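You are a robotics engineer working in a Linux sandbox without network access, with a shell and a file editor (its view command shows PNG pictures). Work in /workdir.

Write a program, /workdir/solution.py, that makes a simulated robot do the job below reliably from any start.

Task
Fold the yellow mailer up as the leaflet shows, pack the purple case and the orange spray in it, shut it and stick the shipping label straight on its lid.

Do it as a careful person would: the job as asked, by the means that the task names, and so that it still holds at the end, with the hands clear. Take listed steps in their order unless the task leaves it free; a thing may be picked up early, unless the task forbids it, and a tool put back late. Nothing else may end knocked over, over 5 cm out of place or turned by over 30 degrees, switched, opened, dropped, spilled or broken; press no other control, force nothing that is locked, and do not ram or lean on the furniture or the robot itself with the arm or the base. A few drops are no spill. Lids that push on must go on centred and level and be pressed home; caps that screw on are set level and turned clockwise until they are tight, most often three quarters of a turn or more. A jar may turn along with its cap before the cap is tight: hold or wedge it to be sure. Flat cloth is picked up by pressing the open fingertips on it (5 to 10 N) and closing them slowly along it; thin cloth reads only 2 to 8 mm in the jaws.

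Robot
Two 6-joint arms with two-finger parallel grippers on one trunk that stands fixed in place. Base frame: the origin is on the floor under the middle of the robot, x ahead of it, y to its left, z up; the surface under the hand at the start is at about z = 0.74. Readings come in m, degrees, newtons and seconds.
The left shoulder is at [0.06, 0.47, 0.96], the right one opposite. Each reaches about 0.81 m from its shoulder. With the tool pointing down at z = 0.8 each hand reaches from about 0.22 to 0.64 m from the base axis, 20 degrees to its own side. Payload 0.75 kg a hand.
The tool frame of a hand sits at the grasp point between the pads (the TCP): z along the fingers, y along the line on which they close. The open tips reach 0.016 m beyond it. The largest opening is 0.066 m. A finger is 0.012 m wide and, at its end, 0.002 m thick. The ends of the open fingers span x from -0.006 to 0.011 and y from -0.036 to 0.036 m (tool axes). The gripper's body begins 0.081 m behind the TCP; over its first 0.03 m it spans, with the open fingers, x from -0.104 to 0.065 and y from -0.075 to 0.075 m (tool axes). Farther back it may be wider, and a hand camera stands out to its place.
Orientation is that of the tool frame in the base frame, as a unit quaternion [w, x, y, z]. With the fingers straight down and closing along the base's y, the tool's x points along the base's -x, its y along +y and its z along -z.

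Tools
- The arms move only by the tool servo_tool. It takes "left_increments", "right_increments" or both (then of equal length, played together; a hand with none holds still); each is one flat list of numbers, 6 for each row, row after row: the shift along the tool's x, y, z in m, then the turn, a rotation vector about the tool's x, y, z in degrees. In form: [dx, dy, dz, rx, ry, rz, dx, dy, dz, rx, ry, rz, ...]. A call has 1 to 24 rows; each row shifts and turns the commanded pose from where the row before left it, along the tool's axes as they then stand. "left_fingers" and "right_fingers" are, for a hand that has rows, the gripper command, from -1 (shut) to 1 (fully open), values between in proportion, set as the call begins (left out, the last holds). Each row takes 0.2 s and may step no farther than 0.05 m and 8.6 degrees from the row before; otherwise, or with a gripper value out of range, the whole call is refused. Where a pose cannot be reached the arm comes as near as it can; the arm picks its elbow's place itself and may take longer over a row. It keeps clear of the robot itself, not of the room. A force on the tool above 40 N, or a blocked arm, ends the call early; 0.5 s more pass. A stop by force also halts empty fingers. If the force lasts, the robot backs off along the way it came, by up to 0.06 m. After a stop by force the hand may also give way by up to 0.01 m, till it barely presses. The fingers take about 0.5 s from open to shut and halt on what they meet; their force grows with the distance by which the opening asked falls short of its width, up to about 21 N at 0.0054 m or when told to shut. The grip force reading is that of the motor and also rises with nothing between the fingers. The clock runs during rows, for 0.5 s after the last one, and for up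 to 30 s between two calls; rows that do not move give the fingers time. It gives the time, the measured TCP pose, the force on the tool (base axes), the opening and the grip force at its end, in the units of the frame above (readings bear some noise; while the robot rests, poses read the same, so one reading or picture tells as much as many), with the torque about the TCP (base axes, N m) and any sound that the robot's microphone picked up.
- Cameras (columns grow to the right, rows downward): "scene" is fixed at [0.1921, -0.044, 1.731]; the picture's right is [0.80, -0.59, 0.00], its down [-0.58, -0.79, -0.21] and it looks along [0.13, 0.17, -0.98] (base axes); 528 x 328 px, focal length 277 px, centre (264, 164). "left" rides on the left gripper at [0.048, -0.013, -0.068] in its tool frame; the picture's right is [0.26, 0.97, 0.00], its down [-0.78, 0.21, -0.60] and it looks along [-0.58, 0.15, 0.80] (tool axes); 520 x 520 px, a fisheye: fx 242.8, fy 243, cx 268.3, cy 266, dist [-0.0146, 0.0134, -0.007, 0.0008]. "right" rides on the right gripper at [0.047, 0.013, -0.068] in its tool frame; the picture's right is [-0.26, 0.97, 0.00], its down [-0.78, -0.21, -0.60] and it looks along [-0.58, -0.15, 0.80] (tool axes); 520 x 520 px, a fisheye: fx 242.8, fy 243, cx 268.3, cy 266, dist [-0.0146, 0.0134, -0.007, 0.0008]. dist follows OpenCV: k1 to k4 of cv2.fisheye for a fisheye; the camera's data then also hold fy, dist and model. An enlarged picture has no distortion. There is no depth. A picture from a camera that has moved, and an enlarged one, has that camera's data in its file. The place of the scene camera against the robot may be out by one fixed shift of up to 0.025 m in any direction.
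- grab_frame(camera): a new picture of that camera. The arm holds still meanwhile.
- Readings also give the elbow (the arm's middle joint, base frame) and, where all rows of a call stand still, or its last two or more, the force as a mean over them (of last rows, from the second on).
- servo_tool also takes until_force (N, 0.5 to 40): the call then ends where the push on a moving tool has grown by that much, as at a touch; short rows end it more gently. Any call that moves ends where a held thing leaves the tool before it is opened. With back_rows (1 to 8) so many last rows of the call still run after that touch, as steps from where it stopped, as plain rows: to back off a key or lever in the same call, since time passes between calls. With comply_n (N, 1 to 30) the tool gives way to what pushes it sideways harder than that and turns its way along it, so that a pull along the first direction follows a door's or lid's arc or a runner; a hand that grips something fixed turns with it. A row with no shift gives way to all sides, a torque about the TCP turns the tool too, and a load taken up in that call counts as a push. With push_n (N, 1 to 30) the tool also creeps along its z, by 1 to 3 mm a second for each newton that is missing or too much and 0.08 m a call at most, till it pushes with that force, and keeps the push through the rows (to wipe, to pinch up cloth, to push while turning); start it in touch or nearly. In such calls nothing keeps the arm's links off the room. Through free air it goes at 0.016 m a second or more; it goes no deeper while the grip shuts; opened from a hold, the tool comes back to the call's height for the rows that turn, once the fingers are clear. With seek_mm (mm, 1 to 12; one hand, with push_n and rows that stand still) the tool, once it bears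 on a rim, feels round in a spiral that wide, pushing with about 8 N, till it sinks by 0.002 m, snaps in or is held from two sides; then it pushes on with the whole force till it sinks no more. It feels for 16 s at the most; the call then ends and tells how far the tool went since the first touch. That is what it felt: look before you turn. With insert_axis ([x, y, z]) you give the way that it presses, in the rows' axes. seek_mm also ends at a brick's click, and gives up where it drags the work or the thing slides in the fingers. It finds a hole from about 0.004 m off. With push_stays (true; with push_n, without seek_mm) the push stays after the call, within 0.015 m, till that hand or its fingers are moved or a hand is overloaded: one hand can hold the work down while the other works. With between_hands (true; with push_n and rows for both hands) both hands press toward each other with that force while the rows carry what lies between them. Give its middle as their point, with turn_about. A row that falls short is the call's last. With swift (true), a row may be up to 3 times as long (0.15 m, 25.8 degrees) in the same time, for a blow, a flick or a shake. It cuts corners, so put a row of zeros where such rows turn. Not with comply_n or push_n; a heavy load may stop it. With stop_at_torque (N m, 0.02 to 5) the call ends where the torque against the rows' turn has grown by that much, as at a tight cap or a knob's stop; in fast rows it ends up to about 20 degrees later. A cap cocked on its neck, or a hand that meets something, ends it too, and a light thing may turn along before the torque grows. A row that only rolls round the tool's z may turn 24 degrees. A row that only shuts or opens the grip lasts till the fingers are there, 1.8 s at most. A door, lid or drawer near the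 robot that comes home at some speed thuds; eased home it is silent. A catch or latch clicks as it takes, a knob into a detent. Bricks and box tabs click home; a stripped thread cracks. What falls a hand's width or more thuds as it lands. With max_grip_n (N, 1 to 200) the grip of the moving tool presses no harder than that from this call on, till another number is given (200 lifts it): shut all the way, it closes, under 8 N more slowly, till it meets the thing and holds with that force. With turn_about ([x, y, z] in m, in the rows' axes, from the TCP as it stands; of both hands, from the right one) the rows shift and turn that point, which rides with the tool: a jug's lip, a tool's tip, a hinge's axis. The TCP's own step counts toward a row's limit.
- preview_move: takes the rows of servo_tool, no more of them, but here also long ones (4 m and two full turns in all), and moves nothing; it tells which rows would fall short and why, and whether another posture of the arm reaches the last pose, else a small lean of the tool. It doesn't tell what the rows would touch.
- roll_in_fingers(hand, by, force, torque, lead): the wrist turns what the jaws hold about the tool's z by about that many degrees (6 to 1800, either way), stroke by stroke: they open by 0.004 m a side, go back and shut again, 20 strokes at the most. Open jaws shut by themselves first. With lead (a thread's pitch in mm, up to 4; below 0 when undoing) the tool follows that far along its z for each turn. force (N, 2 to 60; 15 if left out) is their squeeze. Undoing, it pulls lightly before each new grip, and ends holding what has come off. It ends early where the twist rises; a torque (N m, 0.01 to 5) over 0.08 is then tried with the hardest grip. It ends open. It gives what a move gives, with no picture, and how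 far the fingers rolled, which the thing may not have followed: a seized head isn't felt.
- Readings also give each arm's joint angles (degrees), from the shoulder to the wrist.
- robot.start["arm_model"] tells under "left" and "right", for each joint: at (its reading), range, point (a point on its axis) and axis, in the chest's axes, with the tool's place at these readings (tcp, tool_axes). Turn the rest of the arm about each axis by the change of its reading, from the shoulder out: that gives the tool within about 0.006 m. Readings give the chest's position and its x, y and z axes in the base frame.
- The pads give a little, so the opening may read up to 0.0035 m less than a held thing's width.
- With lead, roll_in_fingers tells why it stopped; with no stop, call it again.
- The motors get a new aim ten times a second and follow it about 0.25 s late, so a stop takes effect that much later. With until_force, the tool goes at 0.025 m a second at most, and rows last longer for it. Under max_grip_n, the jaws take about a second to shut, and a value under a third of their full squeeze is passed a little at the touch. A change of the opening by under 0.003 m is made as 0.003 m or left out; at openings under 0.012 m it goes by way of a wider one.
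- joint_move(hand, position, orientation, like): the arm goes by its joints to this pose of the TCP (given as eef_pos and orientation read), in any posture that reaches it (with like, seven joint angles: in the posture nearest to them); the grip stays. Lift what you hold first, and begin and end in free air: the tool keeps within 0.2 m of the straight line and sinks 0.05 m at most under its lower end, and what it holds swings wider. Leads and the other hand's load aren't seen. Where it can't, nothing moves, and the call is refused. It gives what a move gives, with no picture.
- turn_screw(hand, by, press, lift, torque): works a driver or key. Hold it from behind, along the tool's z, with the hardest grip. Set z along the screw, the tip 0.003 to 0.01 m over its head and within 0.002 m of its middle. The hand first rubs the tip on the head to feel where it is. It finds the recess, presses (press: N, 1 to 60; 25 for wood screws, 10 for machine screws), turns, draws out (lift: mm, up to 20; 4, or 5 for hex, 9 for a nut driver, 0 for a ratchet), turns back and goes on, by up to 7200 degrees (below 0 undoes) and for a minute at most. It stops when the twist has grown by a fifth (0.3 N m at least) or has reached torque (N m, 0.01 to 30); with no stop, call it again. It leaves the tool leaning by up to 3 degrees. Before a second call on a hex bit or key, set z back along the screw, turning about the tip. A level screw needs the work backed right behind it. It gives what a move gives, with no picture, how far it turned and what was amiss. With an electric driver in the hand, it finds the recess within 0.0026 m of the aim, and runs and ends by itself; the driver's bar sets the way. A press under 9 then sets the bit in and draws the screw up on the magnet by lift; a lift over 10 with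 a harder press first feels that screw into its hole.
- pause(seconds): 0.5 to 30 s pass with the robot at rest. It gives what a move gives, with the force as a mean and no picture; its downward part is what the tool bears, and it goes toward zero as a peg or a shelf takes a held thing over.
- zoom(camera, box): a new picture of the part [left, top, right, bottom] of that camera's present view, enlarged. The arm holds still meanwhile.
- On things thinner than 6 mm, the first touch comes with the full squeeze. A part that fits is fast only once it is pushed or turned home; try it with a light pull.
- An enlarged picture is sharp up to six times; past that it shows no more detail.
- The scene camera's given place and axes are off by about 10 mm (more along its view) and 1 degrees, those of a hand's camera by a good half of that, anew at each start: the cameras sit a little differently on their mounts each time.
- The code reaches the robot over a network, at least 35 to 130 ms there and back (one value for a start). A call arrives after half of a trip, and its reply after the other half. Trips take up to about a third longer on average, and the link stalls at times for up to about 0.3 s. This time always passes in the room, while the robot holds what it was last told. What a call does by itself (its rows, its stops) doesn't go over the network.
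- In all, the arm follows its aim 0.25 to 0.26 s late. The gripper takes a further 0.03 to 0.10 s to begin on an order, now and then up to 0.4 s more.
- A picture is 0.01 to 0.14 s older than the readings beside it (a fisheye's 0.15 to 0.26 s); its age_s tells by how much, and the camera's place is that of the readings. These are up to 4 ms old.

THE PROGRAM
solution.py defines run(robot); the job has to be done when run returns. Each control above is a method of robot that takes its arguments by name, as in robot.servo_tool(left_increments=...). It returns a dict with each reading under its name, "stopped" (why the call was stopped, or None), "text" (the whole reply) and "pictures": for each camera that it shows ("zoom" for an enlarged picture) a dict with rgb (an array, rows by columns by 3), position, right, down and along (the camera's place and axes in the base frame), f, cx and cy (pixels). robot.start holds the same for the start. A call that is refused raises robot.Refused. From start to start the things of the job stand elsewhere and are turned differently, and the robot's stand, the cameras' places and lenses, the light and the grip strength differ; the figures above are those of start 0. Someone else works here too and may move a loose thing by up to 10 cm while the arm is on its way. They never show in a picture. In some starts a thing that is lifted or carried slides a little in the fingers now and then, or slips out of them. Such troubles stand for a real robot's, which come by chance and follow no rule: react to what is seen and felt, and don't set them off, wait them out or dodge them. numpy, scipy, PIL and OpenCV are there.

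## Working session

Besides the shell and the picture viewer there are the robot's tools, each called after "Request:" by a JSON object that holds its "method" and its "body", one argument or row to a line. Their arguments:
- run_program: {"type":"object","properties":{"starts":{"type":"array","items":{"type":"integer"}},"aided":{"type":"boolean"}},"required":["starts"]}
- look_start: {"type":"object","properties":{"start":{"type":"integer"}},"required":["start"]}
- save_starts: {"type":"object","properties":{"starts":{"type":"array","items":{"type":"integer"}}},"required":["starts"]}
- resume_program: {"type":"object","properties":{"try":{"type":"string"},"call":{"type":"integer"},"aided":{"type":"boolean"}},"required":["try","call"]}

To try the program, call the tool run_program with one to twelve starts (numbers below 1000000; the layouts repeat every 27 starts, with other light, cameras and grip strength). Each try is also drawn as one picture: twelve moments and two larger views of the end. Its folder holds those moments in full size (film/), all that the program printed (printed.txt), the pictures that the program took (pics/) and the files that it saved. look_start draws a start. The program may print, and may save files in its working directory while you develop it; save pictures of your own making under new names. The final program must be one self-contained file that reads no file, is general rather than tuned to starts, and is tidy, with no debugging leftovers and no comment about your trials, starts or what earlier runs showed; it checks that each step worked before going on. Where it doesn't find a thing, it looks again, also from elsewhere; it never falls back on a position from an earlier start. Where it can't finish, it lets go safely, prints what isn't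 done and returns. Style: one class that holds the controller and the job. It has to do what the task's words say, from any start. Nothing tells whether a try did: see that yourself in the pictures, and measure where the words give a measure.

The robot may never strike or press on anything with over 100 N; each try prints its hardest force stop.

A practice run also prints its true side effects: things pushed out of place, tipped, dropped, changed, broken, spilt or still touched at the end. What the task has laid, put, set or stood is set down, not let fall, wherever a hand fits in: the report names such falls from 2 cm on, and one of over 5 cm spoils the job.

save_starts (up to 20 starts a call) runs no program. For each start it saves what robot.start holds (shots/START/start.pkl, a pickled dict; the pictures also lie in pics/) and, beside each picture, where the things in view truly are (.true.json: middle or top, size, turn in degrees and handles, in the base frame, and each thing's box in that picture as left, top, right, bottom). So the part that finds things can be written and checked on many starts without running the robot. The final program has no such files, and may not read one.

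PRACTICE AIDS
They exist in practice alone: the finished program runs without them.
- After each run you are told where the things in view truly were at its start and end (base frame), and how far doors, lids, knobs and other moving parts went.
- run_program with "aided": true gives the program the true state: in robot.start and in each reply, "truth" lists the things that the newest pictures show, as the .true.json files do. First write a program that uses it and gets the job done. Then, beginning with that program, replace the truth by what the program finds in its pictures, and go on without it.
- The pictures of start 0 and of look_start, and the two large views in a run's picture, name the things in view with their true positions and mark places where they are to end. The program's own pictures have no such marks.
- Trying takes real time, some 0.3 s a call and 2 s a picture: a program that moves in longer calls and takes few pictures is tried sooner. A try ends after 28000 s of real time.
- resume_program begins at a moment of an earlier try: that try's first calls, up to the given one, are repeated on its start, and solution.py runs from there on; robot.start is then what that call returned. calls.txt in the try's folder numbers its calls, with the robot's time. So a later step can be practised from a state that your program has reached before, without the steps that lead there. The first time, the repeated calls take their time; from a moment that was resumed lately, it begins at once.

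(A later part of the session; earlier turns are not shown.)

Request:
{"method": "run_program", "body": {
  "starts": [5442,5443,5444,5445,5446,5447,5448,5449,5450,5451,5452,5453]
}}

```text
start 5442: the program ran to its end; ended at 1002 s after 532 calls; force stops 0; side effects: none; picture: runs/118_start5442/film.png
truly, at the start (base frame, m): yellow mailer middle [0.3, 0.076, 0.749], turned -90.0 degrees; purple case middle [0.395, 0.433, 0.759], turned -93.0 degrees; yellow mailer inside top [0.304, 0.076, 0.751], turned -90.0 degrees; orange spray middle [0.539, 0.449, 0.765], turned 26.0 degrees; shipping label middle [0.41, -0.236, 0.823], turned -90.0 degrees; yellow mailer right back ear middle [0.389, -0.035, 0.749], turned to 0.0 degrees (shut 90.0, open 0.0); yellow mailer back wall middle [0.391, 0.076, 0.749], turned to -0.0 degrees (shut 90.0, open 0.0); yellow mailer right outer wall middle [0.3, -0.044, 0.749], turned to 0.0 degrees (shut 90.0, open 0.0); packing board middle [0.392, 0.076, 0.744], turned -90.0 degrees; yellow mailer right wall top middle [0.3, -0.079, 0.749], turned to -0.0 degrees (shut 90.0, open 0.0); yellow mailer right lid wing middle [0.48, -0.024, 0.749], turned to 0.0 degrees (shut 90.0, open 0.0); yellow mailer lid middle [0.479, 0.076, 0.749], turned to 0.0 degrees (shut 90.0, open 0.0); yellow mailer right inner wall middle [0.3, -0.113, 0.749], turned to -0.0 degrees (shut 90.0, open 0.0); yellow mailer right front ear middle [0.211, -0.035, 0.749], turned to -0.0 degrees (shut 90.0, open 0.0); yellow mailer front wall middle [0.21, 0.076, 0.749], turned to 0.0 degrees (shut 90.0, open 0.0); yellow mailer left back ear middle [0.389, 0.187, 0.749], turned to 0.0 degrees (shut 90.0, open 0.0)
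truly, at the end (base frame, m): yellow mailer middle [0.393, 0.089, 0.749], turned -90.0 degrees; yellow mailer inside top [0.397, 0.089, 0.751], turned -90.0 degrees; shipping label middle [0.394, 0.069, 0.812], turned -91.0 degrees; yellow mailer right wall top middle [0.393, 0.004, 0.813], turned to 80.9 degrees (shut 90.0, open 0.0); yellow mailer left wall top middle [0.394, 0.174, 0.813], turned to 88.8 degrees (shut 90.0, open 0.0); yellow mailer right outer wall middle [0.393, 0.0, 0.781], turned to 89.6 degrees (shut 90.0, open 0.0); yellow mailer right lid wing middle [0.394, 0.014, 0.787], turned to 95.4 degrees (shut 90.0, open 0.0); yellow mailer right inner wall middle [0.393, 0.007, 0.783], turned to 98.4 degrees (shut 90.0, open 0.0); yellow mailer left outer wall middle [0.394, 0.177, 0.781], turned to 89.6 degrees (shut 90.0, open 0.0); yellow mailer left lid wing middle [0.395, 0.163, 0.787], turned to 95.6 degrees (shut 90.0, open 0.0); yellow mailer left inner wall middle [0.394, 0.17, 0.782], turned to 90.6 degrees (shut 90.0, open 0.0); yellow mailer lid middle [0.394, 0.089, 0.81], turned to 91.5 degrees (shut 90.0, open 0.0); yellow mailer front wall middle [0.334, 0.089, 0.781], turned to 89.4 degrees (shut 90.0, open 0.0); yellow mailer tuck flap middle [0.337, 0.089, 0.78], turned to 88.1 degrees (shut 90.0, open 0.0); packing board middle [0.393, 0.076, 0.744], turned -90.0 degrees; yellow mailer back wall middle [0.452, 0.088, 0.781], turned to 90.8 degrees (shut 90.0, open 0.0)
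truly, parts that move: yellow mailer right back ear turns from 90 (shut) to 0 (open) degrees: 0 at the start, -26.4 to 143.9 on the way, 89.5 at the end; yellow mailer back wall turns from 90 (shut) to 0 (open) degrees: -0 at the start, -0 to 147.2 on the way, 90.8 at the end; yellow mailer right outer wall turns from 90 (shut) to 0 (open) degrees: 0 at the start, -0.1 to 90.4 on the way, 89.6 at the end; yellow mailer right wall top turns from 90 (shut) to 0 (open) degrees: -0 at the start, -0 to 99.7 on the way, 80.9 at the end; yellow mailer right lid wing turns from 90 (shut) to 0 (open) degrees: 0 at the start, -1.5 to 162.2 on the way, 95.4 at the end; yellow mailer lid turns from 90 (shut) to 0 (open) degrees: 0 at the start, -54.7 to 91.5 on the way, 91.5 at the end; yellow mailer right inner wall turns from 90 (shut) to 0 (open) degrees: -0 at the start, -0 to 110.1 on the way, 98.4 at the end; yellow mailer right front ear turns from 90 (shut) to 0 (open) degrees: -0 at the start, -68.4 to 140.9 on the way, 89.5 at the end
The mailer is folded, packed, shut and labelled.

start 5443: the program ran to its end; ended at 1007 s after 531 calls; force stops 0; side effects: none; picture: runs/118_start5443/film.png
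truly, at the start (base frame, m): yellow mailer middle [0.3, 0.076, 0.749], turned -90.0 degrees; purple case middle [0.408, 0.438, 0.759], turned -70.0 degrees; yellow mailer inside top [0.304, 0.076, 0.751], turned -90.0 degrees; orange spray middle [0.537, 0.373, 0.765], turned 25.0 degrees; shipping label middle [0.41, -0.236, 0.823], turned -90.0 degrees; yellow mailer left inner wall middle [0.3, 0.265, 0.749], turned to -0.0 degrees (shut 90.0, open 0.0); yellow mailer left wall top middle [0.3, 0.231, 0.749], turned to -0.0 degrees (shut 90.0, open 0.0); yellow mailer right outer wall middle [0.3, -0.044, 0.749], turned to 0.0 degrees (shut 90.0, open 0.0); yellow mailer right wall top middle [0.3, -0.079, 0.749], turned to -0.0 degrees (shut 90.0, open 0.0); yellow mailer right inner wall middle [0.3, -0.113, 0.749], turned to -0.0 degrees (shut 90.0, open 0.0); yellow mailer left outer wall middle [0.3, 0.196, 0.749], turned to 0.0 degrees (shut 90.0, open 0.0); yellow mailer right front ear middle [0.211, -0.035, 0.749], turned to -0.0 degrees (shut 90.0, open 0.0); yellow mailer right back ear middle [0.389, -0.035, 0.749], turned to 0.0 degrees (shut 90.0, open 0.0); yellow mailer left back ear middle [0.389, 0.187, 0.749], turned to 0.0 degrees (shut 90.0, open 0.0); yellow mailer left front ear middle [0.211, 0.187, 0.749], turned to -0.0 degrees (shut 90.0, open 0.0); yellow mailer front wall middle [0.21, 0.076, 0.749], turned to 0.0 degrees (shut 90.0, open 0.0)
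truly, at the end (base frame, m): yellow mailer inside top [0.396, 0.09, 0.751], turned -91.0 degrees; shipping label middle [0.393, 0.068, 0.812], turned -90.0 degrees; yellow mailer right wall top middle [0.391, 0.005, 0.813], turned to 88.9 degrees (shut 90.0, open 0.0); yellow mailer left wall top middle [0.392, 0.176, 0.813], turned to 88.8 degrees (shut 90.0, open 0.0); yellow mailer right lid wing middle [0.392, 0.015, 0.787], turned to 95.0 degrees (shut 90.0, open 0.0); yellow mailer right outer wall middle [0.391, 0.002, 0.781], turned to 89.6 degrees (shut 90.0, open 0.0); yellow mailer right inner wall middle [0.391, 0.009, 0.782], turned to 90.4 degrees (shut 90.0, open 0.0); yellow mailer left outer wall middle [0.392, 0.179, 0.781], turned to 89.6 degrees (shut 90.0, open 0.0); yellow mailer left lid wing middle [0.393, 0.165, 0.787], turned to 94.8 degrees (shut 90.0, open 0.0); yellow mailer left inner wall middle [0.392, 0.172, 0.782], turned to 90.5 degrees (shut 90.0, open 0.0); yellow mailer lid middle [0.392, 0.09, 0.81], turned to 91.5 degrees (shut 90.0, open 0.0); yellow mailer front wall middle [0.332, 0.091, 0.781], turned to 89.4 degrees (shut 90.0, open 0.0); yellow mailer tuck flap middle [0.335, 0.091, 0.78], turned to 88.1 degrees (shut 90.0, open 0.0); packing board middle [0.394, 0.076, 0.744], turned -90.0 degrees; yellow mailer back wall middle [0.45, 0.09, 0.781], turned to 90.8 degrees (shut 90.0, open 0.0); label feeder middle [0.455, -0.236, 0.785], turned -90.0 degrees
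truly, parts that move: yellow mailer left inner wall turns from 90 (shut) to 0 (open) degrees: -0 at the start, -0 to 111.2 on the way, 90.5 at the end; yellow mailer left wall top turns from 90 (shut) to 0 (open) degrees: -0 at the start, -0 to 99.8 on the way, 88.8 at the end; yellow mailer right outer wall turns from 90 (shut) to 0 (open) degrees: 0 at the start, -0.1 to 90.5 on the way, 89.6 at the end; yellow mailer right wall top turns from 90 (shut) to 0 (open) degrees: -0 at the start, -0 to 99.7 on the way, 88.9 at the end; yellow mailer right inner wall turns from 90 (shut) to 0 (open) degrees: -0 at the start, -0.1 to 110.3 on the way, 90.4 at the end; yellow mailer left outer wall turns from 90 (shut) to 0 (open) degrees: 0 at the start, -0.1 to 90.4 on the way, 89.6 at the end; yellow mailer right front ear turns from 90 (shut) to 0 (open) degrees: -0 at the start, -62.9 to 141.8 on the way, 89.5 at the end; yellow mailer right back ear turns from 90 (shut) to 0 (open) degrees: 0 at the start, -22.6 to 146.3 on the way, 89.5 at the end
The mailer is folded, packed, shut and labelled.

start 5444: the program ran to its end; ended at 988 s after 532 calls; force stops 0; side effects: none; picture: runs/118_start5444/film.png
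truly, at the start (base frame, m): yellow mailer middle [0.3, 0.126, 0.749], turned -90.0 degrees; purple case middle [0.386, 0.447, 0.759], turned -78.0 degrees; yellow mailer inside top [0.304, 0.126, 0.751], turned -90.0 degrees; orange spray middle [0.539, 0.398, 0.765], turned -96.0 degrees; shipping label middle [0.41, -0.186, 0.823], turned -90.0 degrees; yellow mailer right outer wall middle [0.3, 0.006, 0.749], turned to 0.0 degrees (shut 90.0, open 0.0); yellow mailer right wall top middle [0.3, -0.029, 0.749], turned to -0.0 degrees (shut 90.0, open 0.0); yellow mailer right front ear middle [0.211, 0.015, 0.749], turned to -0.0 degrees (shut 90.0, open 0.0); yellow mailer right inner wall middle [0.3, -0.063, 0.749], turned to -0.0 degrees (shut 90.0, open 0.0); yellow mailer right back ear middle [0.389, 0.015, 0.749], turned to 0.0 degrees (shut 90.0, open 0.0); yellow mailer front wall middle [0.21, 0.126, 0.749], turned to 0.0 degrees (shut 90.0, open 0.0); yellow mailer back wall middle [0.391, 0.126, 0.749], turned to -0.0 degrees (shut 90.0, open 0.0); packing board middle [0.392, 0.126, 0.744], turned -90.0 degrees; yellow mailer right lid wing middle [0.48, 0.026, 0.749], turned to 0.0 degrees (shut 90.0, open 0.0); yellow mailer left outer wall middle [0.3, 0.246, 0.749], turned to 0.0 degrees (shut 90.0, open 0.0); yellow mailer lid middle [0.479, 0.126, 0.749], turned to 0.0 degrees (shut 90.0, open 0.0)
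truly, at the end (base frame, m): yellow mailer inside top [0.397, 0.088, 0.751], turned -90.0 degrees; shipping label middle [0.394, 0.068, 0.812], turned -91.0 degrees; yellow mailer right wall top middle [0.392, 0.003, 0.813], turned to 89.5 degrees (shut 90.0, open 0.0); yellow mailer left wall top middle [0.393, 0.174, 0.813], turned to 83.5 degrees (shut 90.0, open 0.0); yellow mailer right lid wing middle [0.393, 0.012, 0.787], turned to 91.0 degrees (shut 90.0, open 0.0); yellow mailer right outer wall middle [0.392, 0.0, 0.781], turned to 89.6 degrees (shut 90.0, open 0.0); yellow mailer right inner wall middle [0.392, 0.007, 0.782], turned to 89.9 degrees (shut 90.0, open 0.0); yellow mailer left outer wall middle [0.393, 0.177, 0.781], turned to 89.6 degrees (shut 90.0, open 0.0); yellow mailer left inner wall middle [0.393, 0.17, 0.782], turned to 95.8 degrees (shut 90.0, open 0.0); yellow mailer left lid wing middle [0.394, 0.163, 0.787], turned to 95.7 degrees (shut 90.0, open 0.0); yellow mailer lid middle [0.393, 0.088, 0.81], turned to 91.5 degrees (shut 90.0, open 0.0); yellow mailer front wall middle [0.333, 0.089, 0.781], turned to 89.4 degrees (shut 90.0, open 0.0); yellow mailer tuck flap middle [0.336, 0.088, 0.78], turned to 88.1 degrees (shut 90.0, open 0.0); label feeder middle [0.455, -0.186, 0.785], turned -90.0 degrees; yellow mailer back wall middle [0.451, 0.088, 0.781], turned to 90.8 degrees (shut 90.0, open 0.0); packing board middle [0.394, 0.125, 0.744], turned -90.0 degrees
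truly, parts that move: yellow mailer right outer wall turns from 90 (shut) to 0 (open) degrees: 0 at the start, -0.1 to 90.5 on the way, 89.6 at the end; yellow mailer right wall top turns from 90 (shut) to 0 (open) degrees: -0 at the start, -0 to 99.7 on the way, 89.5 at the end; yellow mailer right front ear turns from 90 (shut) to 0 (open) degrees: -0 at the start, -72.8 to 140.9 on the way, 89.5 at the end; yellow mailer right inner wall turns from 90 (shut) to 0 (open) degrees: -0 at the start, -0 to 106.2 on the way, 89.9 at the end; yellow mailer right back ear turns from 90 (shut) to 0 (open) degrees: 0 at the start, -23.4 to 146.3 on the way, 89.5 at the end; yellow mailer front wall turns from 90 (shut) to 0 (open) degrees: 0 at the start, 0 to 160.9 on the way, 89.4 at the end; yellow mailer back wall turns from 90 (shut) to 0 (open) degrees: -0 at the start, -0 to 146.2 on the way, 90.8 at the end; yellow mailer right lid wing turns from 90 (shut) to 0 (open) degrees: 0 at the start, -2.2 to 159.4 on the way, 91 at the end
The mailer is folded, packed, shut and labelled.

start 5445: the program ran to its end; ended at 992 s after 537 calls; force stops 0; side effects: none; picture: runs/118_start5445/film.png
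truly, at the start (base frame, m): yellow mailer middle [0.3, 0.076, 0.749], turned -90.0 degrees; purple case middle [0.467, 0.449, 0.759], turned 133.0 degrees; yellow mailer inside top [0.304, 0.076, 0.751], turned -90.0 degrees; orange spray middle [0.539, 0.348, 0.765], turned -96.0 degrees; shipping label middle [0.41, -0.236, 0.823], turned -90.0 degrees; yellow mailer right back ear middle [0.389, -0.035, 0.749], turned to 0.0 degrees (shut 90.0, open 0.0); yellow mailer right outer wall middle [0.3, -0.044, 0.749], turned to 0.0 degrees (shut 90.0, open 0.0); yellow mailer right wall top middle [0.3, -0.079, 0.749], turned to -0.0 degrees (shut 90.0, open 0.0); yellow mailer right inner wall middle [0.3, -0.113, 0.749], turned to -0.0 degrees (shut 90.0, open 0.0); yellow mailer back wall middle [0.391, 0.076, 0.749], turned to -0.0 degrees (shut 90.0, open 0.0); yellow mailer right lid wing middle [0.48, -0.024, 0.749], turned to 0.0 degrees (shut 90.0, open 0.0); yellow mailer right front ear middle [0.211, -0.035, 0.749], turned to -0.0 degrees (shut 90.0, open 0.0); packing board middle [0.392, 0.076, 0.744], turned -90.0 degrees; label feeder middle [0.453, -0.236, 0.785], turned -90.0 degrees; yellow mailer left inner wall middle [0.3, 0.265, 0.749], turned to -0.0 degrees (shut 90.0, open 0.0); yellow mailer lid middle [0.479, 0.076, 0.749], turned to 0.0 degrees (shut 90.0, open 0.0)
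truly, at the end (base frame, m): yellow mailer inside top [0.394, 0.086, 0.751], turned -91.0 degrees; shipping label middle [0.391, 0.066, 0.812], turned -91.0 degrees; yellow mailer right wall top middle [0.389, 0.001, 0.813], turned to 85.9 degrees (shut 90.0, open 0.0); yellow mailer left wall top middle [0.391, 0.171, 0.813], turned to 81.3 degrees (shut 90.0, open 0.0); yellow mailer right lid wing middle [0.39, 0.011, 0.787], turned to 95.4 degrees (shut 90.0, open 0.0); yellow mailer right outer wall middle [0.389, -0.002, 0.781], turned to 89.6 degrees (shut 90.0, open 0.0); yellow mailer right inner wall middle [0.389, 0.005, 0.782], turned to 93.4 degrees (shut 90.0, open 0.0); yellow mailer left outer wall middle [0.391, 0.175, 0.781], turned to 89.6 degrees (shut 90.0, open 0.0); yellow mailer left lid wing middle [0.392, 0.162, 0.787], turned to 92.6 degrees (shut 90.0, open 0.0); yellow mailer left inner wall middle [0.391, 0.168, 0.783], turned to 97.9 degrees (shut 90.0, open 0.0); yellow mailer lid middle [0.39, 0.086, 0.81], turned to 91.5 degrees (shut 90.0, open 0.0); yellow mailer front wall middle [0.33, 0.087, 0.781], turned to 89.4 degrees (shut 90.0, open 0.0); yellow mailer tuck flap middle [0.333, 0.087, 0.78], turned to 88.1 degrees (shut 90.0, open 0.0); yellow mailer back wall middle [0.448, 0.085, 0.781], turned to 90.8 degrees (shut 90.0, open 0.0); packing board middle [0.394, 0.075, 0.744], turned -90.0 degrees; label feeder middle [0.455, -0.237, 0.785], turned -90.0 degrees
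truly, parts that move: yellow mailer right back ear turns from 90 (shut) to 0 (open) degrees: 0 at the start, -22.7 to 146.8 on the way, 89.5 at the end; yellow mailer right outer wall turns from 90 (shut) to 0 (open) degrees: 0 at the start, -0.1 to 90.5 on the way, 89.6 at the end; yellow mailer right wall top turns from 90 (shut) to 0 (open) degrees: -0 at the start, -0 to 99.6 on the way, 85.9 at the end; yellow mailer right inner wall turns from 90 (shut) to 0 (open) degrees: -0 at the start, -0 to 109.3 on the way, 93.4 at the end; yellow mailer back wall turns from 90 (shut) to 0 (open) degrees: -0 at the start, -0 to 145.9 on the way, 90.8 at the end; yellow mailer right lid wing turns from 90 (shut) to 0 (open) degrees: 0 at the start, -3.5 to 160 on the way, 95.4 at the end; yellow mailer right front ear turns from 90 (shut) to 0 (open) degrees: -0 at the start, -56.9 to 142.3 on the way, 89.5 at the end; yellow mailer left inner wall turns from 90 (shut) to 0 (open) degrees: -0 at the start, -0 to 110.6 on the way, 97.9 at the end
The mailer is folded, packed, shut and labelled.

start 5446: the program ran to its end; ended at 977 s after 526 calls; force stops 0; side effects: none; picture: runs/118_start5446/film.png
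truly, at the start (base frame, m): yellow mailer middle [0.3, 0.076, 0.749], turned -90.0 degrees; purple case middle [0.363, 0.372, 0.759], turned -87.0 degrees; yellow mailer inside top [0.304, 0.076, 0.751], turned -90.0 degrees; orange spray middle [0.539, 0.348, 0.765], turned -96.0 degrees; shipping label middle [0.41, -0.236, 0.823], turned -90.0 degrees; yellow mailer right back ear middle [0.389, -0.035, 0.749], turned to 0.0 degrees (shut 90.0, open 0.0); yellow mailer right outer wall middle [0.3, -0.044, 0.749], turned to 0.0 degrees (shut 90.0, open 0.0); yellow mailer right wall top middle [0.3, -0.079, 0.749], turned to -0.0 degrees (shut 90.0, open 0.0); yellow mailer right inner wall middle [0.3, -0.113, 0.749], turned to -0.0 degrees (shut 90.0, open 0.0); yellow mailer back wall middle [0.391, 0.076, 0.749], turned to -0.0 degrees (shut 90.0, open 0.0); yellow mailer right lid wing middle [0.48, -0.024, 0.749], turned to 0.0 degrees (shut 90.0, open 0.0); packing board middle [0.392, 0.076, 0.744], turned -90.0 degrees; yellow mailer right front ear middle [0.211, -0.035, 0.749], turned to -0.0 degrees (shut 90.0, open 0.0); yellow mailer lid middle [0.479, 0.076, 0.749], turned to 0.0 degrees (shut 90.0, open 0.0); label feeder middle [0.453, -0.236, 0.785], turned -90.0 degrees; yellow mailer front wall middle [0.21, 0.076, 0.749], turned to 0.0 degrees (shut 90.0, open 0.0)
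truly, at the end (base frame, m): yellow mailer middle [0.392, 0.086, 0.749], turned -89.0 degrees; yellow mailer inside top [0.396, 0.086, 0.751], turned -89.0 degrees; shipping label middle [0.392, 0.063, 0.812], turned -87.0 degrees; yellow mailer right wall top middle [0.394, 0.001, 0.813], turned to 87.9 degrees (shut 90.0, open 0.0); yellow mailer left wall top middle [0.39, 0.171, 0.813], turned to 87.2 degrees (shut 90.0, open 0.0); yellow mailer right lid wing middle [0.394, 0.01, 0.787], turned to 93.7 degrees (shut 90.0, open 0.0); yellow mailer right outer wall middle [0.394, -0.003, 0.781], turned to 89.6 degrees (shut 90.0, open 0.0); yellow mailer right inner wall middle [0.394, 0.004, 0.782], turned to 91.5 degrees (shut 90.0, open 0.0); yellow mailer left outer wall middle [0.39, 0.174, 0.781], turned to 89.6 degrees (shut 90.0, open 0.0); yellow mailer left lid wing middle [0.391, 0.162, 0.787], turned to 92.9 degrees (shut 90.0, open 0.0); yellow mailer left inner wall middle [0.39, 0.167, 0.782], turned to 92.2 degrees (shut 90.0, open 0.0); yellow mailer lid middle [0.393, 0.086, 0.81], turned to 91.5 degrees (shut 90.0, open 0.0); yellow mailer front wall middle [0.333, 0.084, 0.781], turned to 89.4 degrees (shut 90.0, open 0.0); yellow mailer tuck flap middle [0.336, 0.085, 0.78], turned to 88.1 degrees (shut 90.0, open 0.0); yellow mailer back wall middle [0.45, 0.087, 0.781], turned to 90.8 degrees (shut 90.0, open 0.0); packing board middle [0.394, 0.076, 0.744], turned -90.0 degrees
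truly, parts that move: yellow mailer right back ear turns from 90 (shut) to 0 (open) degrees: 0 at the start, -24.2 to 146 on the way, 89.5 at the end; yellow mailer right outer wall turns from 90 (shut) to 0 (open) degrees: 0 at the start, -0.1 to 90.5 on the way, 89.6 at the end; yellow mailer right wall top turns from 90 (shut) to 0 (open) degrees: -0 at the start, -0 to 99.7 on the way, 87.9 at the end; yellow mailer right inner wall turns from 90 (shut) to 0 (open) degrees: -0 at the start, -0 to 109.7 on the way, 91.5 at the end; yellow mailer back wall turns from 90 (shut) to 0 (open) degrees: -0 at the start, -0 to 146.5 on the way, 90.8 at the end; yellow mailer right lid wing turns from 90 (shut) to 0 (open) degrees: 0 at the start, -3.7 to 159.7 on the way, 93.7 at the end; yellow mailer right front ear turns from 90 (shut) to 0 (open) degrees: -0 at the start, -67.9 to 143.7 on the way, 89.5 at the end; yellow mailer lid turns from 90 (shut) to 0 (open) degrees: 0 at the start, -54.6 to 91.5 on the way, 91.5 at the end
The mailer is folded, packed, shut and labelled.

start 5447: the program ran to its end; ended at 1023 s after 535 calls; force stops 0; side effects: none; picture: runs/118_start5447/film.png
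truly, at the start (base frame, m): yellow mailer middle [0.3, 0.076, 0.749], turned -90.0 degrees; purple case middle [0.403, 0.45, 0.759], turned -135.0 degrees; yellow mailer inside top [0.304, 0.076, 0.751], turned -90.0 degrees; orange spray middle [0.539, 0.349, 0.765], turned -96.0 degrees; shipping label middle [0.41, -0.236, 0.823], turned -90.0 degrees; yellow mailer right outer wall middle [0.3, -0.044, 0.749], turned to 0.0 degrees (shut 90.0, open 0.0); yellow mailer right wall top middle [0.3, -0.079, 0.749], turned to -0.0 degrees (shut 90.0, open 0.0); yellow mailer right front ear middle [0.211, -0.035, 0.749], turned to -0.0 degrees (shut 90.0, open 0.0); yellow mailer front wall middle [0.21, 0.076, 0.749], turned to 0.0 degrees (shut 90.0, open 0.0); yellow mailer right back ear middle [0.389, -0.035, 0.749], turned to 0.0 degrees (shut 90.0, open 0.0); yellow mailer right inner wall middle [0.3, -0.113, 0.749], turned to -0.0 degrees (shut 90.0, open 0.0); yellow mailer back wall middle [0.391, 0.076, 0.749], turned to -0.0 degrees (shut 90.0, open 0.0); packing board middle [0.392, 0.076, 0.744], turned -90.0 degrees; yellow mailer left inner wall middle [0.3, 0.265, 0.749], turned to -0.0 degrees (shut 90.0, open 0.0); yellow mailer left wall top middle [0.3, 0.231, 0.749], turned to -0.0 degrees (shut 90.0, open 0.0); yellow mailer left outer wall middle [0.3, 0.196, 0.749], turned to 0.0 degrees (shut 90.0, open 0.0)
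truly, at the end (base frame, m): yellow mailer inside top [0.398, 0.081, 0.751], turned -90.0 degrees; shipping label middle [0.394, 0.061, 0.812], turned -91.0 degrees; yellow mailer right wall top middle [0.394, -0.004, 0.813], turned to 85.8 degrees (shut 90.0, open 0.0); yellow mailer left wall top middle [0.395, 0.167, 0.813], turned to 88.5 degrees (shut 90.0, open 0.0); yellow mailer right lid wing middle [0.395, 0.007, 0.787], turned to 95.7 degrees (shut 90.0, open 0.0); yellow mailer right outer wall middle [0.394, -0.007, 0.781], turned to 89.6 degrees (shut 90.0, open 0.0); yellow mailer right inner wall middle [0.394, 0.0, 0.782], turned to 93.5 degrees (shut 90.0, open 0.0); yellow mailer left outer wall middle [0.395, 0.17, 0.781], turned to 89.6 degrees (shut 90.0, open 0.0); yellow mailer left lid wing middle [0.396, 0.156, 0.787], turned to 95.7 degrees (shut 90.0, open 0.0); yellow mailer left inner wall middle [0.395, 0.163, 0.782], turned to 90.9 degrees (shut 90.0, open 0.0); yellow mailer lid middle [0.395, 0.081, 0.81], turned to 91.5 degrees (shut 90.0, open 0.0); yellow mailer front wall middle [0.335, 0.082, 0.781], turned to 89.4 degrees (shut 90.0, open 0.0); yellow mailer tuck flap middle [0.338, 0.082, 0.78], turned to 88.1 degrees (shut 90.0, open 0.0); yellow mailer back wall middle [0.453, 0.081, 0.781], turned to 90.8 degrees (shut 90.0, open 0.0); packing board middle [0.394, 0.076, 0.744], turned -90.0 degrees; label feeder middle [0.455, -0.236, 0.785], turned -90.0 degrees
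truly, parts that move: yellow mailer right outer wall turns from 90 (shut) to 0 (open) degrees: 0 at the start, -0.1 to 90.5 on the way, 89.6 at the end; yellow mailer right wall top turns from 90 (shut) to 0 (open) degrees: -0 at the start, -0 to 99.7 on the way, 85.8 at the end; yellow mailer right front ear turns from 90 (shut) to 0 (open) degrees: -0 at the start, -67.5 to 140.8 on the way, 89.5 at the end; yellow mailer front wall turns from 90 (shut) to 0 (open) degrees: 0 at the start, 0 to 159.3 on the way, 89.4 at the end; yellow mailer right back ear turns from 90 (shut) to 0 (open) degrees: 0 at the start, -23 to 146.4 on the way, 89.5 at the end; yellow mailer right inner wall turns from 90 (shut) to 0 (open) degrees: -0 at the start, -0.1 to 109.5 on the way, 93.5 at the end; yellow mailer back wall turns from 90 (shut) to 0 (open) degrees: -0 at the start, -0 to 146 on the way, 90.8 at the end; yellow mailer left inner wall turns from 90 (shut) to 0 (open) degrees: -0 at the start, -0 to 110.7 on the way, 90.9 at the end
The mailer is folded, packed, shut and labelled.

start 5448: the program ran to its end; ended at 1056 s after 564 calls; force stops 0; side effects: none; picture: runs/118_start5448/film.png
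truly, at the start (base frame, m): yellow mailer middle [0.25, 0.176, 0.749], turned -90.0 degrees; purple case middle [0.341, 0.502, 0.759], turned -169.0 degrees; yellow mailer inside top [0.254, 0.176, 0.751], turned -90.0 degrees; orange spray middle [0.489, 0.449, 0.765], turned -96.0 degrees; shipping label middle [0.36, -0.136, 0.823], turned -90.0 degrees; yellow mailer right outer wall middle [0.25, 0.056, 0.749], turned to 0.0 degrees (shut 90.0, open 0.0); yellow mailer right wall top middle [0.25, 0.021, 0.749], turned to -0.0 degrees (shut 90.0, open 0.0); yellow mailer right back ear middle [0.339, 0.065, 0.749], turned to 0.0 degrees (shut 90.0, open 0.0); yellow mailer right inner wall middle [0.25, -0.013, 0.749], turned to -0.0 degrees (shut 90.0, open 0.0); yellow mailer right front ear middle [0.161, 0.065, 0.749], turned to -0.0 degrees (shut 90.0, open 0.0); yellow mailer back wall middle [0.341, 0.176, 0.749], turned to -0.0 degrees (shut 90.0, open 0.0); packing board middle [0.342, 0.176, 0.744], turned -90.0 degrees; yellow mailer right lid wing middle [0.43, 0.076, 0.749], turned to 0.0 degrees (shut 90.0, open 0.0); yellow mailer front wall middle [0.16, 0.176, 0.749], turned to 0.0 degrees (shut 90.0, open 0.0); label feeder middle [0.403, -0.136, 0.785], turned -90.0 degrees; yellow mailer lid middle [0.429, 0.176, 0.749], turned to 0.0 degrees (shut 90.0, open 0.0)
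truly, at the end (base frame, m): yellow mailer middle [0.398, 0.101, 0.749], turned -90.0 degrees; yellow mailer inside top [0.402, 0.101, 0.751], turned -90.0 degrees; shipping label middle [0.399, 0.08, 0.812], turned -89.0 degrees; yellow mailer right wall top middle [0.399, 0.016, 0.813], turned to 82.5 degrees (shut 90.0, open 0.0); yellow mailer left wall top middle [0.398, 0.186, 0.813], turned to 88.1 degrees (shut 90.0, open 0.0); yellow mailer right lid wing middle [0.399, 0.026, 0.787], turned to 95.2 degrees (shut 90.0, open 0.0); yellow mailer right outer wall middle [0.399, 0.013, 0.781], turned to 89.6 degrees (shut 90.0, open 0.0); yellow mailer right inner wall middle [0.399, 0.02, 0.782], turned to 96.7 degrees (shut 90.0, open 0.0); yellow mailer left outer wall middle [0.398, 0.19, 0.781], turned to 89.6 degrees (shut 90.0, open 0.0); yellow mailer left lid wing middle [0.399, 0.178, 0.787], turned to 90.5 degrees (shut 90.0, open 0.0); yellow mailer left inner wall middle [0.398, 0.183, 0.782], turned to 91.2 degrees (shut 90.0, open 0.0); label feeder middle [0.405, -0.136, 0.785], turned -90.0 degrees; yellow mailer lid middle [0.399, 0.101, 0.81], turned to 91.5 degrees (shut 90.0, open 0.0); yellow mailer front wall middle [0.339, 0.101, 0.781], turned to 89.4 degrees (shut 90.0, open 0.0); yellow mailer tuck flap middle [0.342, 0.101, 0.78], turned to 88.1 degrees (shut 90.0, open 0.0); packing board middle [0.344, 0.176, 0.744], turned -90.0 degrees
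truly, parts that move: yellow mailer right outer wall turns from 90 (shut) to 0 (open) degrees: 0 at the start, -0.1 to 90.5 on the way, 89.6 at the end; yellow mailer right wall top turns from 90 (shut) to 0 (open) degrees: -0 at the start, -0 to 99.7 on the way, 82.5 at the end; yellow mailer right back ear turns from 90 (shut) to 0 (open) degrees: 0 at the start, -25.3 to 142.8 on the way, 89.5 at the end; yellow mailer right inner wall turns from 90 (shut) to 0 (open) degrees: -0 at the start, -0 to 108.3 on the way, 96.7 at the end; yellow mailer right front ear turns from 90 (shut) to 0 (open) degrees: -0 at the start, -72.5 to 141.9 on the way, 89.5 at the end; yellow mailer back wall turns from 90 (shut) to 0 (open) degrees: -0 at the start, -0 to 146.8 on the way, 90.8 at the end; yellow mailer right lid wing turns from 90 (shut) to 0 (open) degrees: 0 at the start, -3.9 to 160.9 on the way, 95.2 at the end; yellow mailer front wall turns from 90 (shut) to 0 (open) degrees: 0 at the start, 0 to 160.9 on the way, 89.4 at the end
The mailer is folded, packed, shut and labelled.

start 5449: the program ran to its end; ended at 1011 s after 552 calls; force stops 0; side effects: none; picture: runs/118_start5449/film.png
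truly, at the start (base frame, m): yellow mailer middle [0.297, 0.086, 0.749], turned -90.0 degrees; purple case middle [0.444, 0.285, 0.759], turned 88.0 degrees; yellow mailer inside top [0.301, 0.086, 0.751], turned -90.0 degrees; orange spray middle [0.519, 0.436, 0.765], turned 104.0 degrees; shipping label middle [0.406, -0.226, 0.823], turned -90.0 degrees; yellow mailer right back ear middle [0.386, -0.025, 0.749], turned to 0.0 degrees (shut 90.0, open 0.0); yellow mailer right outer wall middle [0.296, -0.034, 0.749], turned to 0.0 degrees (shut 90.0, open 0.0); yellow mailer right wall top middle [0.296, -0.068, 0.749], turned to -0.0 degrees (shut 90.0, open 0.0); yellow mailer right inner wall middle [0.296, -0.103, 0.749], turned to -0.0 degrees (shut 90.0, open 0.0); yellow mailer right lid wing middle [0.477, -0.014, 0.749], turned to 0.0 degrees (shut 90.0, open 0.0); yellow mailer back wall middle [0.387, 0.086, 0.749], turned to -0.0 degrees (shut 90.0, open 0.0); yellow mailer right front ear middle [0.207, -0.024, 0.749], turned to -0.0 degrees (shut 90.0, open 0.0); packing board middle [0.389, 0.086, 0.744], turned -90.0 degrees; label feeder middle [0.449, -0.226, 0.785], turned -90.0 degrees; yellow mailer left inner wall middle [0.297, 0.276, 0.749], turned to -0.0 degrees (shut 90.0, open 0.0); yellow mailer lid middle [0.476, 0.086, 0.749], turned to 0.0 degrees (shut 90.0, open 0.0)
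truly, at the end (base frame, m): yellow mailer inside top [0.397, 0.087, 0.751], turned -90.0 degrees; shipping label middle [0.395, 0.067, 0.812], turned -90.0 degrees; yellow mailer right wall top middle [0.393, 0.002, 0.813], turned to 83.9 degrees (shut 90.0, open 0.0); yellow mailer left wall top middle [0.392, 0.172, 0.813], turned to 88.2 degrees (shut 90.0, open 0.0); yellow mailer right lid wing middle [0.394, 0.012, 0.787], turned to 95.7 degrees (shut 90.0, open 0.0); yellow mailer right outer wall middle [0.393, -0.002, 0.781], turned to 89.6 degrees (shut 90.0, open 0.0); yellow mailer right inner wall middle [0.393, 0.005, 0.782], turned to 95.4 degrees (shut 90.0, open 0.0); yellow mailer left outer wall middle [0.392, 0.175, 0.781], turned to 89.6 degrees (shut 90.0, open 0.0); yellow mailer left lid wing middle [0.393, 0.162, 0.787], turned to 95.6 degrees (shut 90.0, open 0.0); yellow mailer left inner wall middle [0.392, 0.168, 0.782], turned to 91.2 degrees (shut 90.0, open 0.0); yellow mailer lid middle [0.393, 0.087, 0.81], turned to 91.5 degrees (shut 90.0, open 0.0); yellow mailer front wall middle [0.333, 0.086, 0.781], turned to 89.4 degrees (shut 90.0, open 0.0); yellow mailer tuck flap middle [0.337, 0.087, 0.78], turned to 88.1 degrees (shut 90.0, open 0.0); yellow mailer back wall middle [0.451, 0.087, 0.781], turned to 90.8 degrees (shut 90.0, open 0.0); packing board middle [0.391, 0.086, 0.744], turned -90.0 degrees; label feeder middle [0.451, -0.226, 0.785], turned -90.0 degrees
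truly, parts that move: yellow mailer right back ear turns from 90 (shut) to 0 (open) degrees: 0 at the start, -25.2 to 147.4 on the way, 89.5 at the end; yellow mailer right outer wall turns from 90 (shut) to 0 (open) degrees: 0 at the start, -0.1 to 90.5 on the way, 89.6 at the end; yellow mailer right wall top turns from 90 (shut) to 0 (open) degrees: -0 at the start, -0 to 99.7 on the way, 83.9 at the end; yellow mailer right inner wall turns from 90 (shut) to 0 (open) degrees: -0 at the start, -0 to 105.8 on the way, 95.4 at the end; yellow mailer right lid wing turns from 90 (shut) to 0 (open) degrees: 0 at the start, -1.6 to 161.1 on the way, 95.7 at the end; yellow mailer back wall turns from 90 (shut) to 0 (open) degrees: -0 at the start, -0 to 146.8 on the way, 90.8 at the end; yellow mailer right front ear turns from 90 (shut) to 0 (open) degrees: -0 at the start, -69.4 to 138.8 on the way, 89.5 at the end; yellow mailer left inner wall turns from 90 (shut) to 0 (open) degrees: -0 at the start, -0 to 111.1 on the way, 91.2 at the end
The mailer is folded, packed, shut and labelled.

start 5450: the program ran to its end; ended at 1018 s after 540 calls; force stops 0; side effects: none; picture: runs/118_start5450/film.png
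truly, at the start (base frame, m): yellow mailer middle [0.249, 0.081, 0.749], turned -90.0 degrees; purple case middle [0.438, 0.458, 0.759], turned 78.0 degrees; yellow mailer inside top [0.253, 0.081, 0.751], turned -90.0 degrees; orange spray middle [0.488, 0.353, 0.765], turned -96.0 degrees; shipping label middle [0.359, -0.231, 0.823], turned -90.0 degrees; yellow mailer right back ear middle [0.338, -0.031, 0.749], turned to 0.0 degrees (shut 90.0, open 0.0); yellow mailer right lid wing middle [0.429, -0.02, 0.749], turned to 0.0 degrees (shut 90.0, open 0.0); yellow mailer back wall middle [0.34, 0.081, 0.749], turned to -0.0 degrees (shut 90.0, open 0.0); yellow mailer right outer wall middle [0.249, -0.039, 0.749], turned to 0.0 degrees (shut 90.0, open 0.0); packing board middle [0.341, 0.081, 0.744], turned -90.0 degrees; yellow mailer right wall top middle [0.249, -0.074, 0.749], turned to -0.0 degrees (shut 90.0, open 0.0); yellow mailer lid middle [0.429, 0.081, 0.749], turned to 0.0 degrees (shut 90.0, open 0.0); yellow mailer right inner wall middle [0.249, -0.109, 0.749], turned to -0.0 degrees (shut 90.0, open 0.0); label feeder middle [0.402, -0.231, 0.785], turned -90.0 degrees; yellow mailer tuck flap middle [0.514, 0.08, 0.749], turned to 0.0 degrees (shut 90.0, open 0.0); yellow mailer right front ear middle [0.16, -0.03, 0.749], turned to -0.0 degrees (shut 90.0, open 0.0)
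truly, at the end (base frame, m): yellow mailer inside top [0.4, 0.087, 0.751], turned -89.0 degrees; shipping label middle [0.399, 0.068, 0.812], turned -89.0 degrees; yellow mailer right wall top middle [0.398, 0.002, 0.813], turned to 81.6 degrees (shut 90.0, open 0.0); yellow mailer left wall top middle [0.395, 0.172, 0.813], turned to 81.9 degrees (shut 90.0, open 0.0); yellow mailer right lid wing middle [0.398, 0.013, 0.787], turned to 95.6 degrees (shut 90.0, open 0.0); yellow mailer right outer wall middle [0.398, -0.001, 0.781], turned to 89.6 degrees (shut 90.0, open 0.0); yellow mailer right inner wall middle [0.397, 0.006, 0.782], turned to 97.7 degrees (shut 90.0, open 0.0); yellow mailer left outer wall middle [0.395, 0.176, 0.781], turned to 89.6 degrees (shut 90.0, open 0.0); yellow mailer left inner wall middle [0.395, 0.169, 0.782], turned to 97.4 degrees (shut 90.0, open 0.0); yellow mailer left lid wing middle [0.397, 0.162, 0.787], turned to 94.7 degrees (shut 90.0, open 0.0); yellow mailer lid middle [0.397, 0.087, 0.81], turned to 91.5 degrees (shut 90.0, open 0.0); yellow mailer front wall middle [0.337, 0.087, 0.781], turned to 89.4 degrees (shut 90.0, open 0.0); yellow mailer tuck flap middle [0.34, 0.087, 0.78], turned to 88.1 degrees (shut 90.0, open 0.0); label feeder middle [0.403, -0.232, 0.785], turned -90.0 degrees; packing board middle [0.343, 0.08, 0.744], turned -90.0 degrees; yellow mailer back wall middle [0.455, 0.088, 0.781], turned to 90.8 degrees (shut 90.0, open 0.0)
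truly, parts that move: yellow mailer right back ear turns from 90 (shut) to 0 (open) degrees: 0 at the start, -24.5 to 144.1 on the way, 89.5 at the end; yellow mailer right lid wing turns from 90 (shut) to 0 (open) degrees: 0 at the start, -1.5 to 160.5 on the way, 95.6 at the end; yellow mailer back wall turns from 90 (shut) to 0 (open) degrees: -0 at the start, -0 to 146.6 on the way, 90.8 at the end; yellow mailer right outer wall turns from 90 (shut) to 0 (open) degrees: 0 at the start, -0.1 to 90.4 on the way, 89.6 at the end; yellow mailer right wall top turns from 90 (shut) to 0 (open) degrees: -0 at the start, -0 to 99.8 on the way, 81.6 at the end; yellow mailer lid turns from 90 (shut) to 0 (open) degrees: 0 at the start, -55.5 to 91.5 on the way, 91.5 at the end; yellow mailer right inner wall turns from 90 (shut) to 0 (open) degrees: -0 at the start, -0 to 110 on the way, 97.7 at the end; yellow mailer tuck flap turns from 90 (shut) to 0 (open) degrees: 0 at the start, -4.4 to 117.2 on the way, 88.1 at the end
The mailer is folded, packed, shut and labelled.

start 5451: the program ran to its end; ended at 1017 s after 545 calls; force stops 0; side effects: none; picture: runs/118_start5451/film.png
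truly, at the start (base frame, m): yellow mailer middle [0.25, 0.126, 0.749], turned -90.0 degrees; purple case middle [0.359, 0.489, 0.759], turned 33.0 degrees; yellow mailer inside top [0.254, 0.126, 0.751], turned -90.0 degrees; orange spray middle [0.489, 0.398, 0.765], turned -96.0 degrees; shipping label middle [0.36, -0.186, 0.823], turned -90.0 degrees; yellow mailer left inner wall middle [0.25, 0.315, 0.749], turned to -0.0 degrees (shut 90.0, open 0.0); blue mask filter middle [0.59, -0.67, 0.903], its own corners [[0.545, -0.614, 0.903], [0.555, -0.733, 0.903], [0.635, -0.726, 0.903], [0.625, -0.607, 0.903]], 100% lying open; yellow mailer left wall top middle [0.25, 0.281, 0.749], turned to -0.0 degrees (shut 90.0, open 0.0); yellow mailer left back ear middle [0.339, 0.237, 0.749], turned to 0.0 degrees (shut 90.0, open 0.0); yellow mailer left outer wall middle [0.25, 0.246, 0.749], turned to 0.0 degrees (shut 90.0, open 0.0); yellow mailer left lid wing middle [0.43, 0.226, 0.749], turned to 0.0 degrees (shut 90.0, open 0.0); yellow mailer left front ear middle [0.161, 0.237, 0.749], turned to -0.0 degrees (shut 90.0, open 0.0); label feeder middle [0.403, -0.186, 0.785], turned -90.0 degrees; yellow mailer back wall middle [0.341, 0.126, 0.749], turned to -0.0 degrees (shut 90.0, open 0.0); packing board middle [0.342, 0.126, 0.744], turned -90.0 degrees; yellow mailer lid middle [0.429, 0.126, 0.749], turned to 0.0 degrees (shut 90.0, open 0.0)
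truly, at the end (base frame, m): yellow mailer middle [0.391, 0.086, 0.749], turned -91.0 degrees; yellow mailer inside top [0.395, 0.086, 0.751], turned -91.0 degrees; shipping label middle [0.391, 0.063, 0.812], turned -90.0 degrees; yellow mailer right wall top middle [0.39, 0.001, 0.813], turned to 86.6 degrees (shut 90.0, open 0.0); yellow mailer left wall top middle [0.393, 0.171, 0.813], turned to 87.9 degrees (shut 90.0, open 0.0); yellow mailer right lid wing middle [0.391, 0.011, 0.787], turned to 95.5 degrees (shut 90.0, open 0.0); yellow mailer right outer wall middle [0.39, -0.003, 0.781], turned to 89.6 degrees (shut 90.0, open 0.0); yellow mailer right inner wall middle [0.39, 0.004, 0.782], turned to 92.8 degrees (shut 90.0, open 0.0); yellow mailer left outer wall middle [0.393, 0.174, 0.781], turned to 89.6 degrees (shut 90.0, open 0.0); yellow mailer left lid wing middle [0.394, 0.163, 0.787], turned to 90.6 degrees (shut 90.0, open 0.0); yellow mailer left inner wall middle [0.393, 0.167, 0.782], turned to 91.4 degrees (shut 90.0, open 0.0); yellow mailer left front ear middle [0.36, 0.172, 0.78], turned to 89.5 degrees (shut 90.0, open 0.0); yellow mailer lid middle [0.392, 0.086, 0.81], turned to 91.5 degrees (shut 90.0, open 0.0); yellow mailer front wall middle [0.332, 0.087, 0.781], turned to 89.4 degrees (shut 90.0, open 0.0); label feeder middle [0.404, -0.186, 0.785], turned -90.0 degrees; yellow mailer tuck flap middle [0.335, 0.087, 0.78], turned to 88.1 degrees (shut 90.0, open 0.0)
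truly, parts that move: yellow mailer left inner wall turns from 90 (shut) to 0 (open) degrees: -0 at the start, -0 to 111.1 on the way, 91.4 at the end; yellow mailer left wall top turns from 90 (shut) to 0 (open) degrees: -0 at the start, -0 to 99.7 on the way, 87.9 at the end; yellow mailer left back ear turns from 90 (shut) to 0 (open) degrees: 0 at the start, -27.8 to 138.8 on the way, 89.5 at the end; yellow mailer left outer wall turns from 90 (shut) to 0 (open) degrees: 0 at the start, -0.1 to 90.4 on the way, 89.6 at the end; yellow mailer left lid wing turns from 90 (shut) to 0 (open) degrees: 0 at the start, -0.1 to 159.2 on the way, 90.6 at the end; yellow mailer left front ear turns from 90 (shut) to 0 (open) degrees: -0 at the start, -71.6 to 140.8 on the way, 89.5 at the end; yellow mailer back wall turns from 90 (shut) to 0 (open) degrees: -0 at the start, -0 to 147.9 on the way, 90.8 at the end; yellow mailer lid turns from 90 (shut) to 0 (open) degrees: 0 at the start, -55.1 to 91.5 on the way, 91.5 at the end
The mailer is folded, packed, shut and labelled.

start 5452: the program ran to its end; ended at 972 s after 533 calls; force stops 0; side effects: none; picture: runs/118_start5452/film.png
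truly, at the start (base frame, m): yellow mailer middle [0.35, 0.126, 0.749], turned -90.0 degrees; purple case middle [0.366, 0.393, 0.759], turned -88.0 degrees; yellow mailer inside top [0.354, 0.126, 0.751], turned -90.0 degrees; orange spray middle [0.589, 0.399, 0.765], turned -96.0 degrees; shipping label middle [0.46, -0.186, 0.823], turned -90.0 degrees; yellow mailer right outer wall middle [0.35, 0.006, 0.749], turned to 0.0 degrees (shut 90.0, open 0.0); yellow mailer right wall top middle [0.35, -0.029, 0.749], turned to -0.0 degrees (shut 90.0, open 0.0); yellow mailer right inner wall middle [0.35, -0.063, 0.749], turned to -0.0 degrees (shut 90.0, open 0.0); yellow mailer right back ear middle [0.439, 0.015, 0.749], turned to 0.0 degrees (shut 90.0, open 0.0); yellow mailer right front ear middle [0.261, 0.015, 0.749], turned to -0.0 degrees (shut 90.0, open 0.0); yellow mailer back wall middle [0.441, 0.126, 0.749], turned to -0.0 degrees (shut 90.0, open 0.0); yellow mailer front wall middle [0.26, 0.126, 0.749], turned to 0.0 degrees (shut 90.0, open 0.0); packing board middle [0.442, 0.126, 0.744], turned -90.0 degrees; yellow mailer right lid wing middle [0.53, 0.026, 0.749], turned to 0.0 degrees (shut 90.0, open 0.0); label feeder middle [0.503, -0.186, 0.785], turned -90.0 degrees; yellow mailer left inner wall middle [0.35, 0.315, 0.749], turned to -0.0 degrees (shut 90.0, open 0.0)
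truly, at the end (base frame, m): yellow mailer inside top [0.399, 0.093, 0.751], turned -90.0 degrees; shipping label middle [0.397, 0.072, 0.812], turned -90.0 degrees; yellow mailer right wall top middle [0.395, 0.008, 0.813], turned to 81.1 degrees (shut 90.0, open 0.0); yellow mailer left wall top middle [0.394, 0.178, 0.813], turned to 86.4 degrees (shut 90.0, open 0.0); yellow mailer right lid wing middle [0.396, 0.016, 0.787], turned to 89.1 degrees (shut 90.0, open 0.0); yellow mailer right outer wall middle [0.395, 0.004, 0.781], turned to 89.6 degrees (shut 90.0, open 0.0); yellow mailer right inner wall middle [0.395, 0.012, 0.783], turned to 98.1 degrees (shut 90.0, open 0.0); yellow mailer left outer wall middle [0.394, 0.181, 0.781], turned to 89.6 degrees (shut 90.0, open 0.0); yellow mailer left lid wing middle [0.395, 0.169, 0.787], turned to 93.1 degrees (shut 90.0, open 0.0); yellow mailer left inner wall middle [0.394, 0.174, 0.782], turned to 92.9 degrees (shut 90.0, open 0.0); yellow mailer lid middle [0.395, 0.093, 0.81], turned to 91.5 degrees (shut 90.0, open 0.0); yellow mailer front wall middle [0.335, 0.093, 0.781], turned to 89.4 degrees (shut 90.0, open 0.0); yellow mailer tuck flap middle [0.339, 0.093, 0.78], turned to 88.1 degrees (shut 90.0, open 0.0); yellow mailer back wall middle [0.453, 0.093, 0.781], turned to 90.8 degrees (shut 90.0, open 0.0); packing board middle [0.443, 0.126, 0.744], turned -90.0 degrees; label feeder middle [0.505, -0.186, 0.785], turned -90.0 degrees
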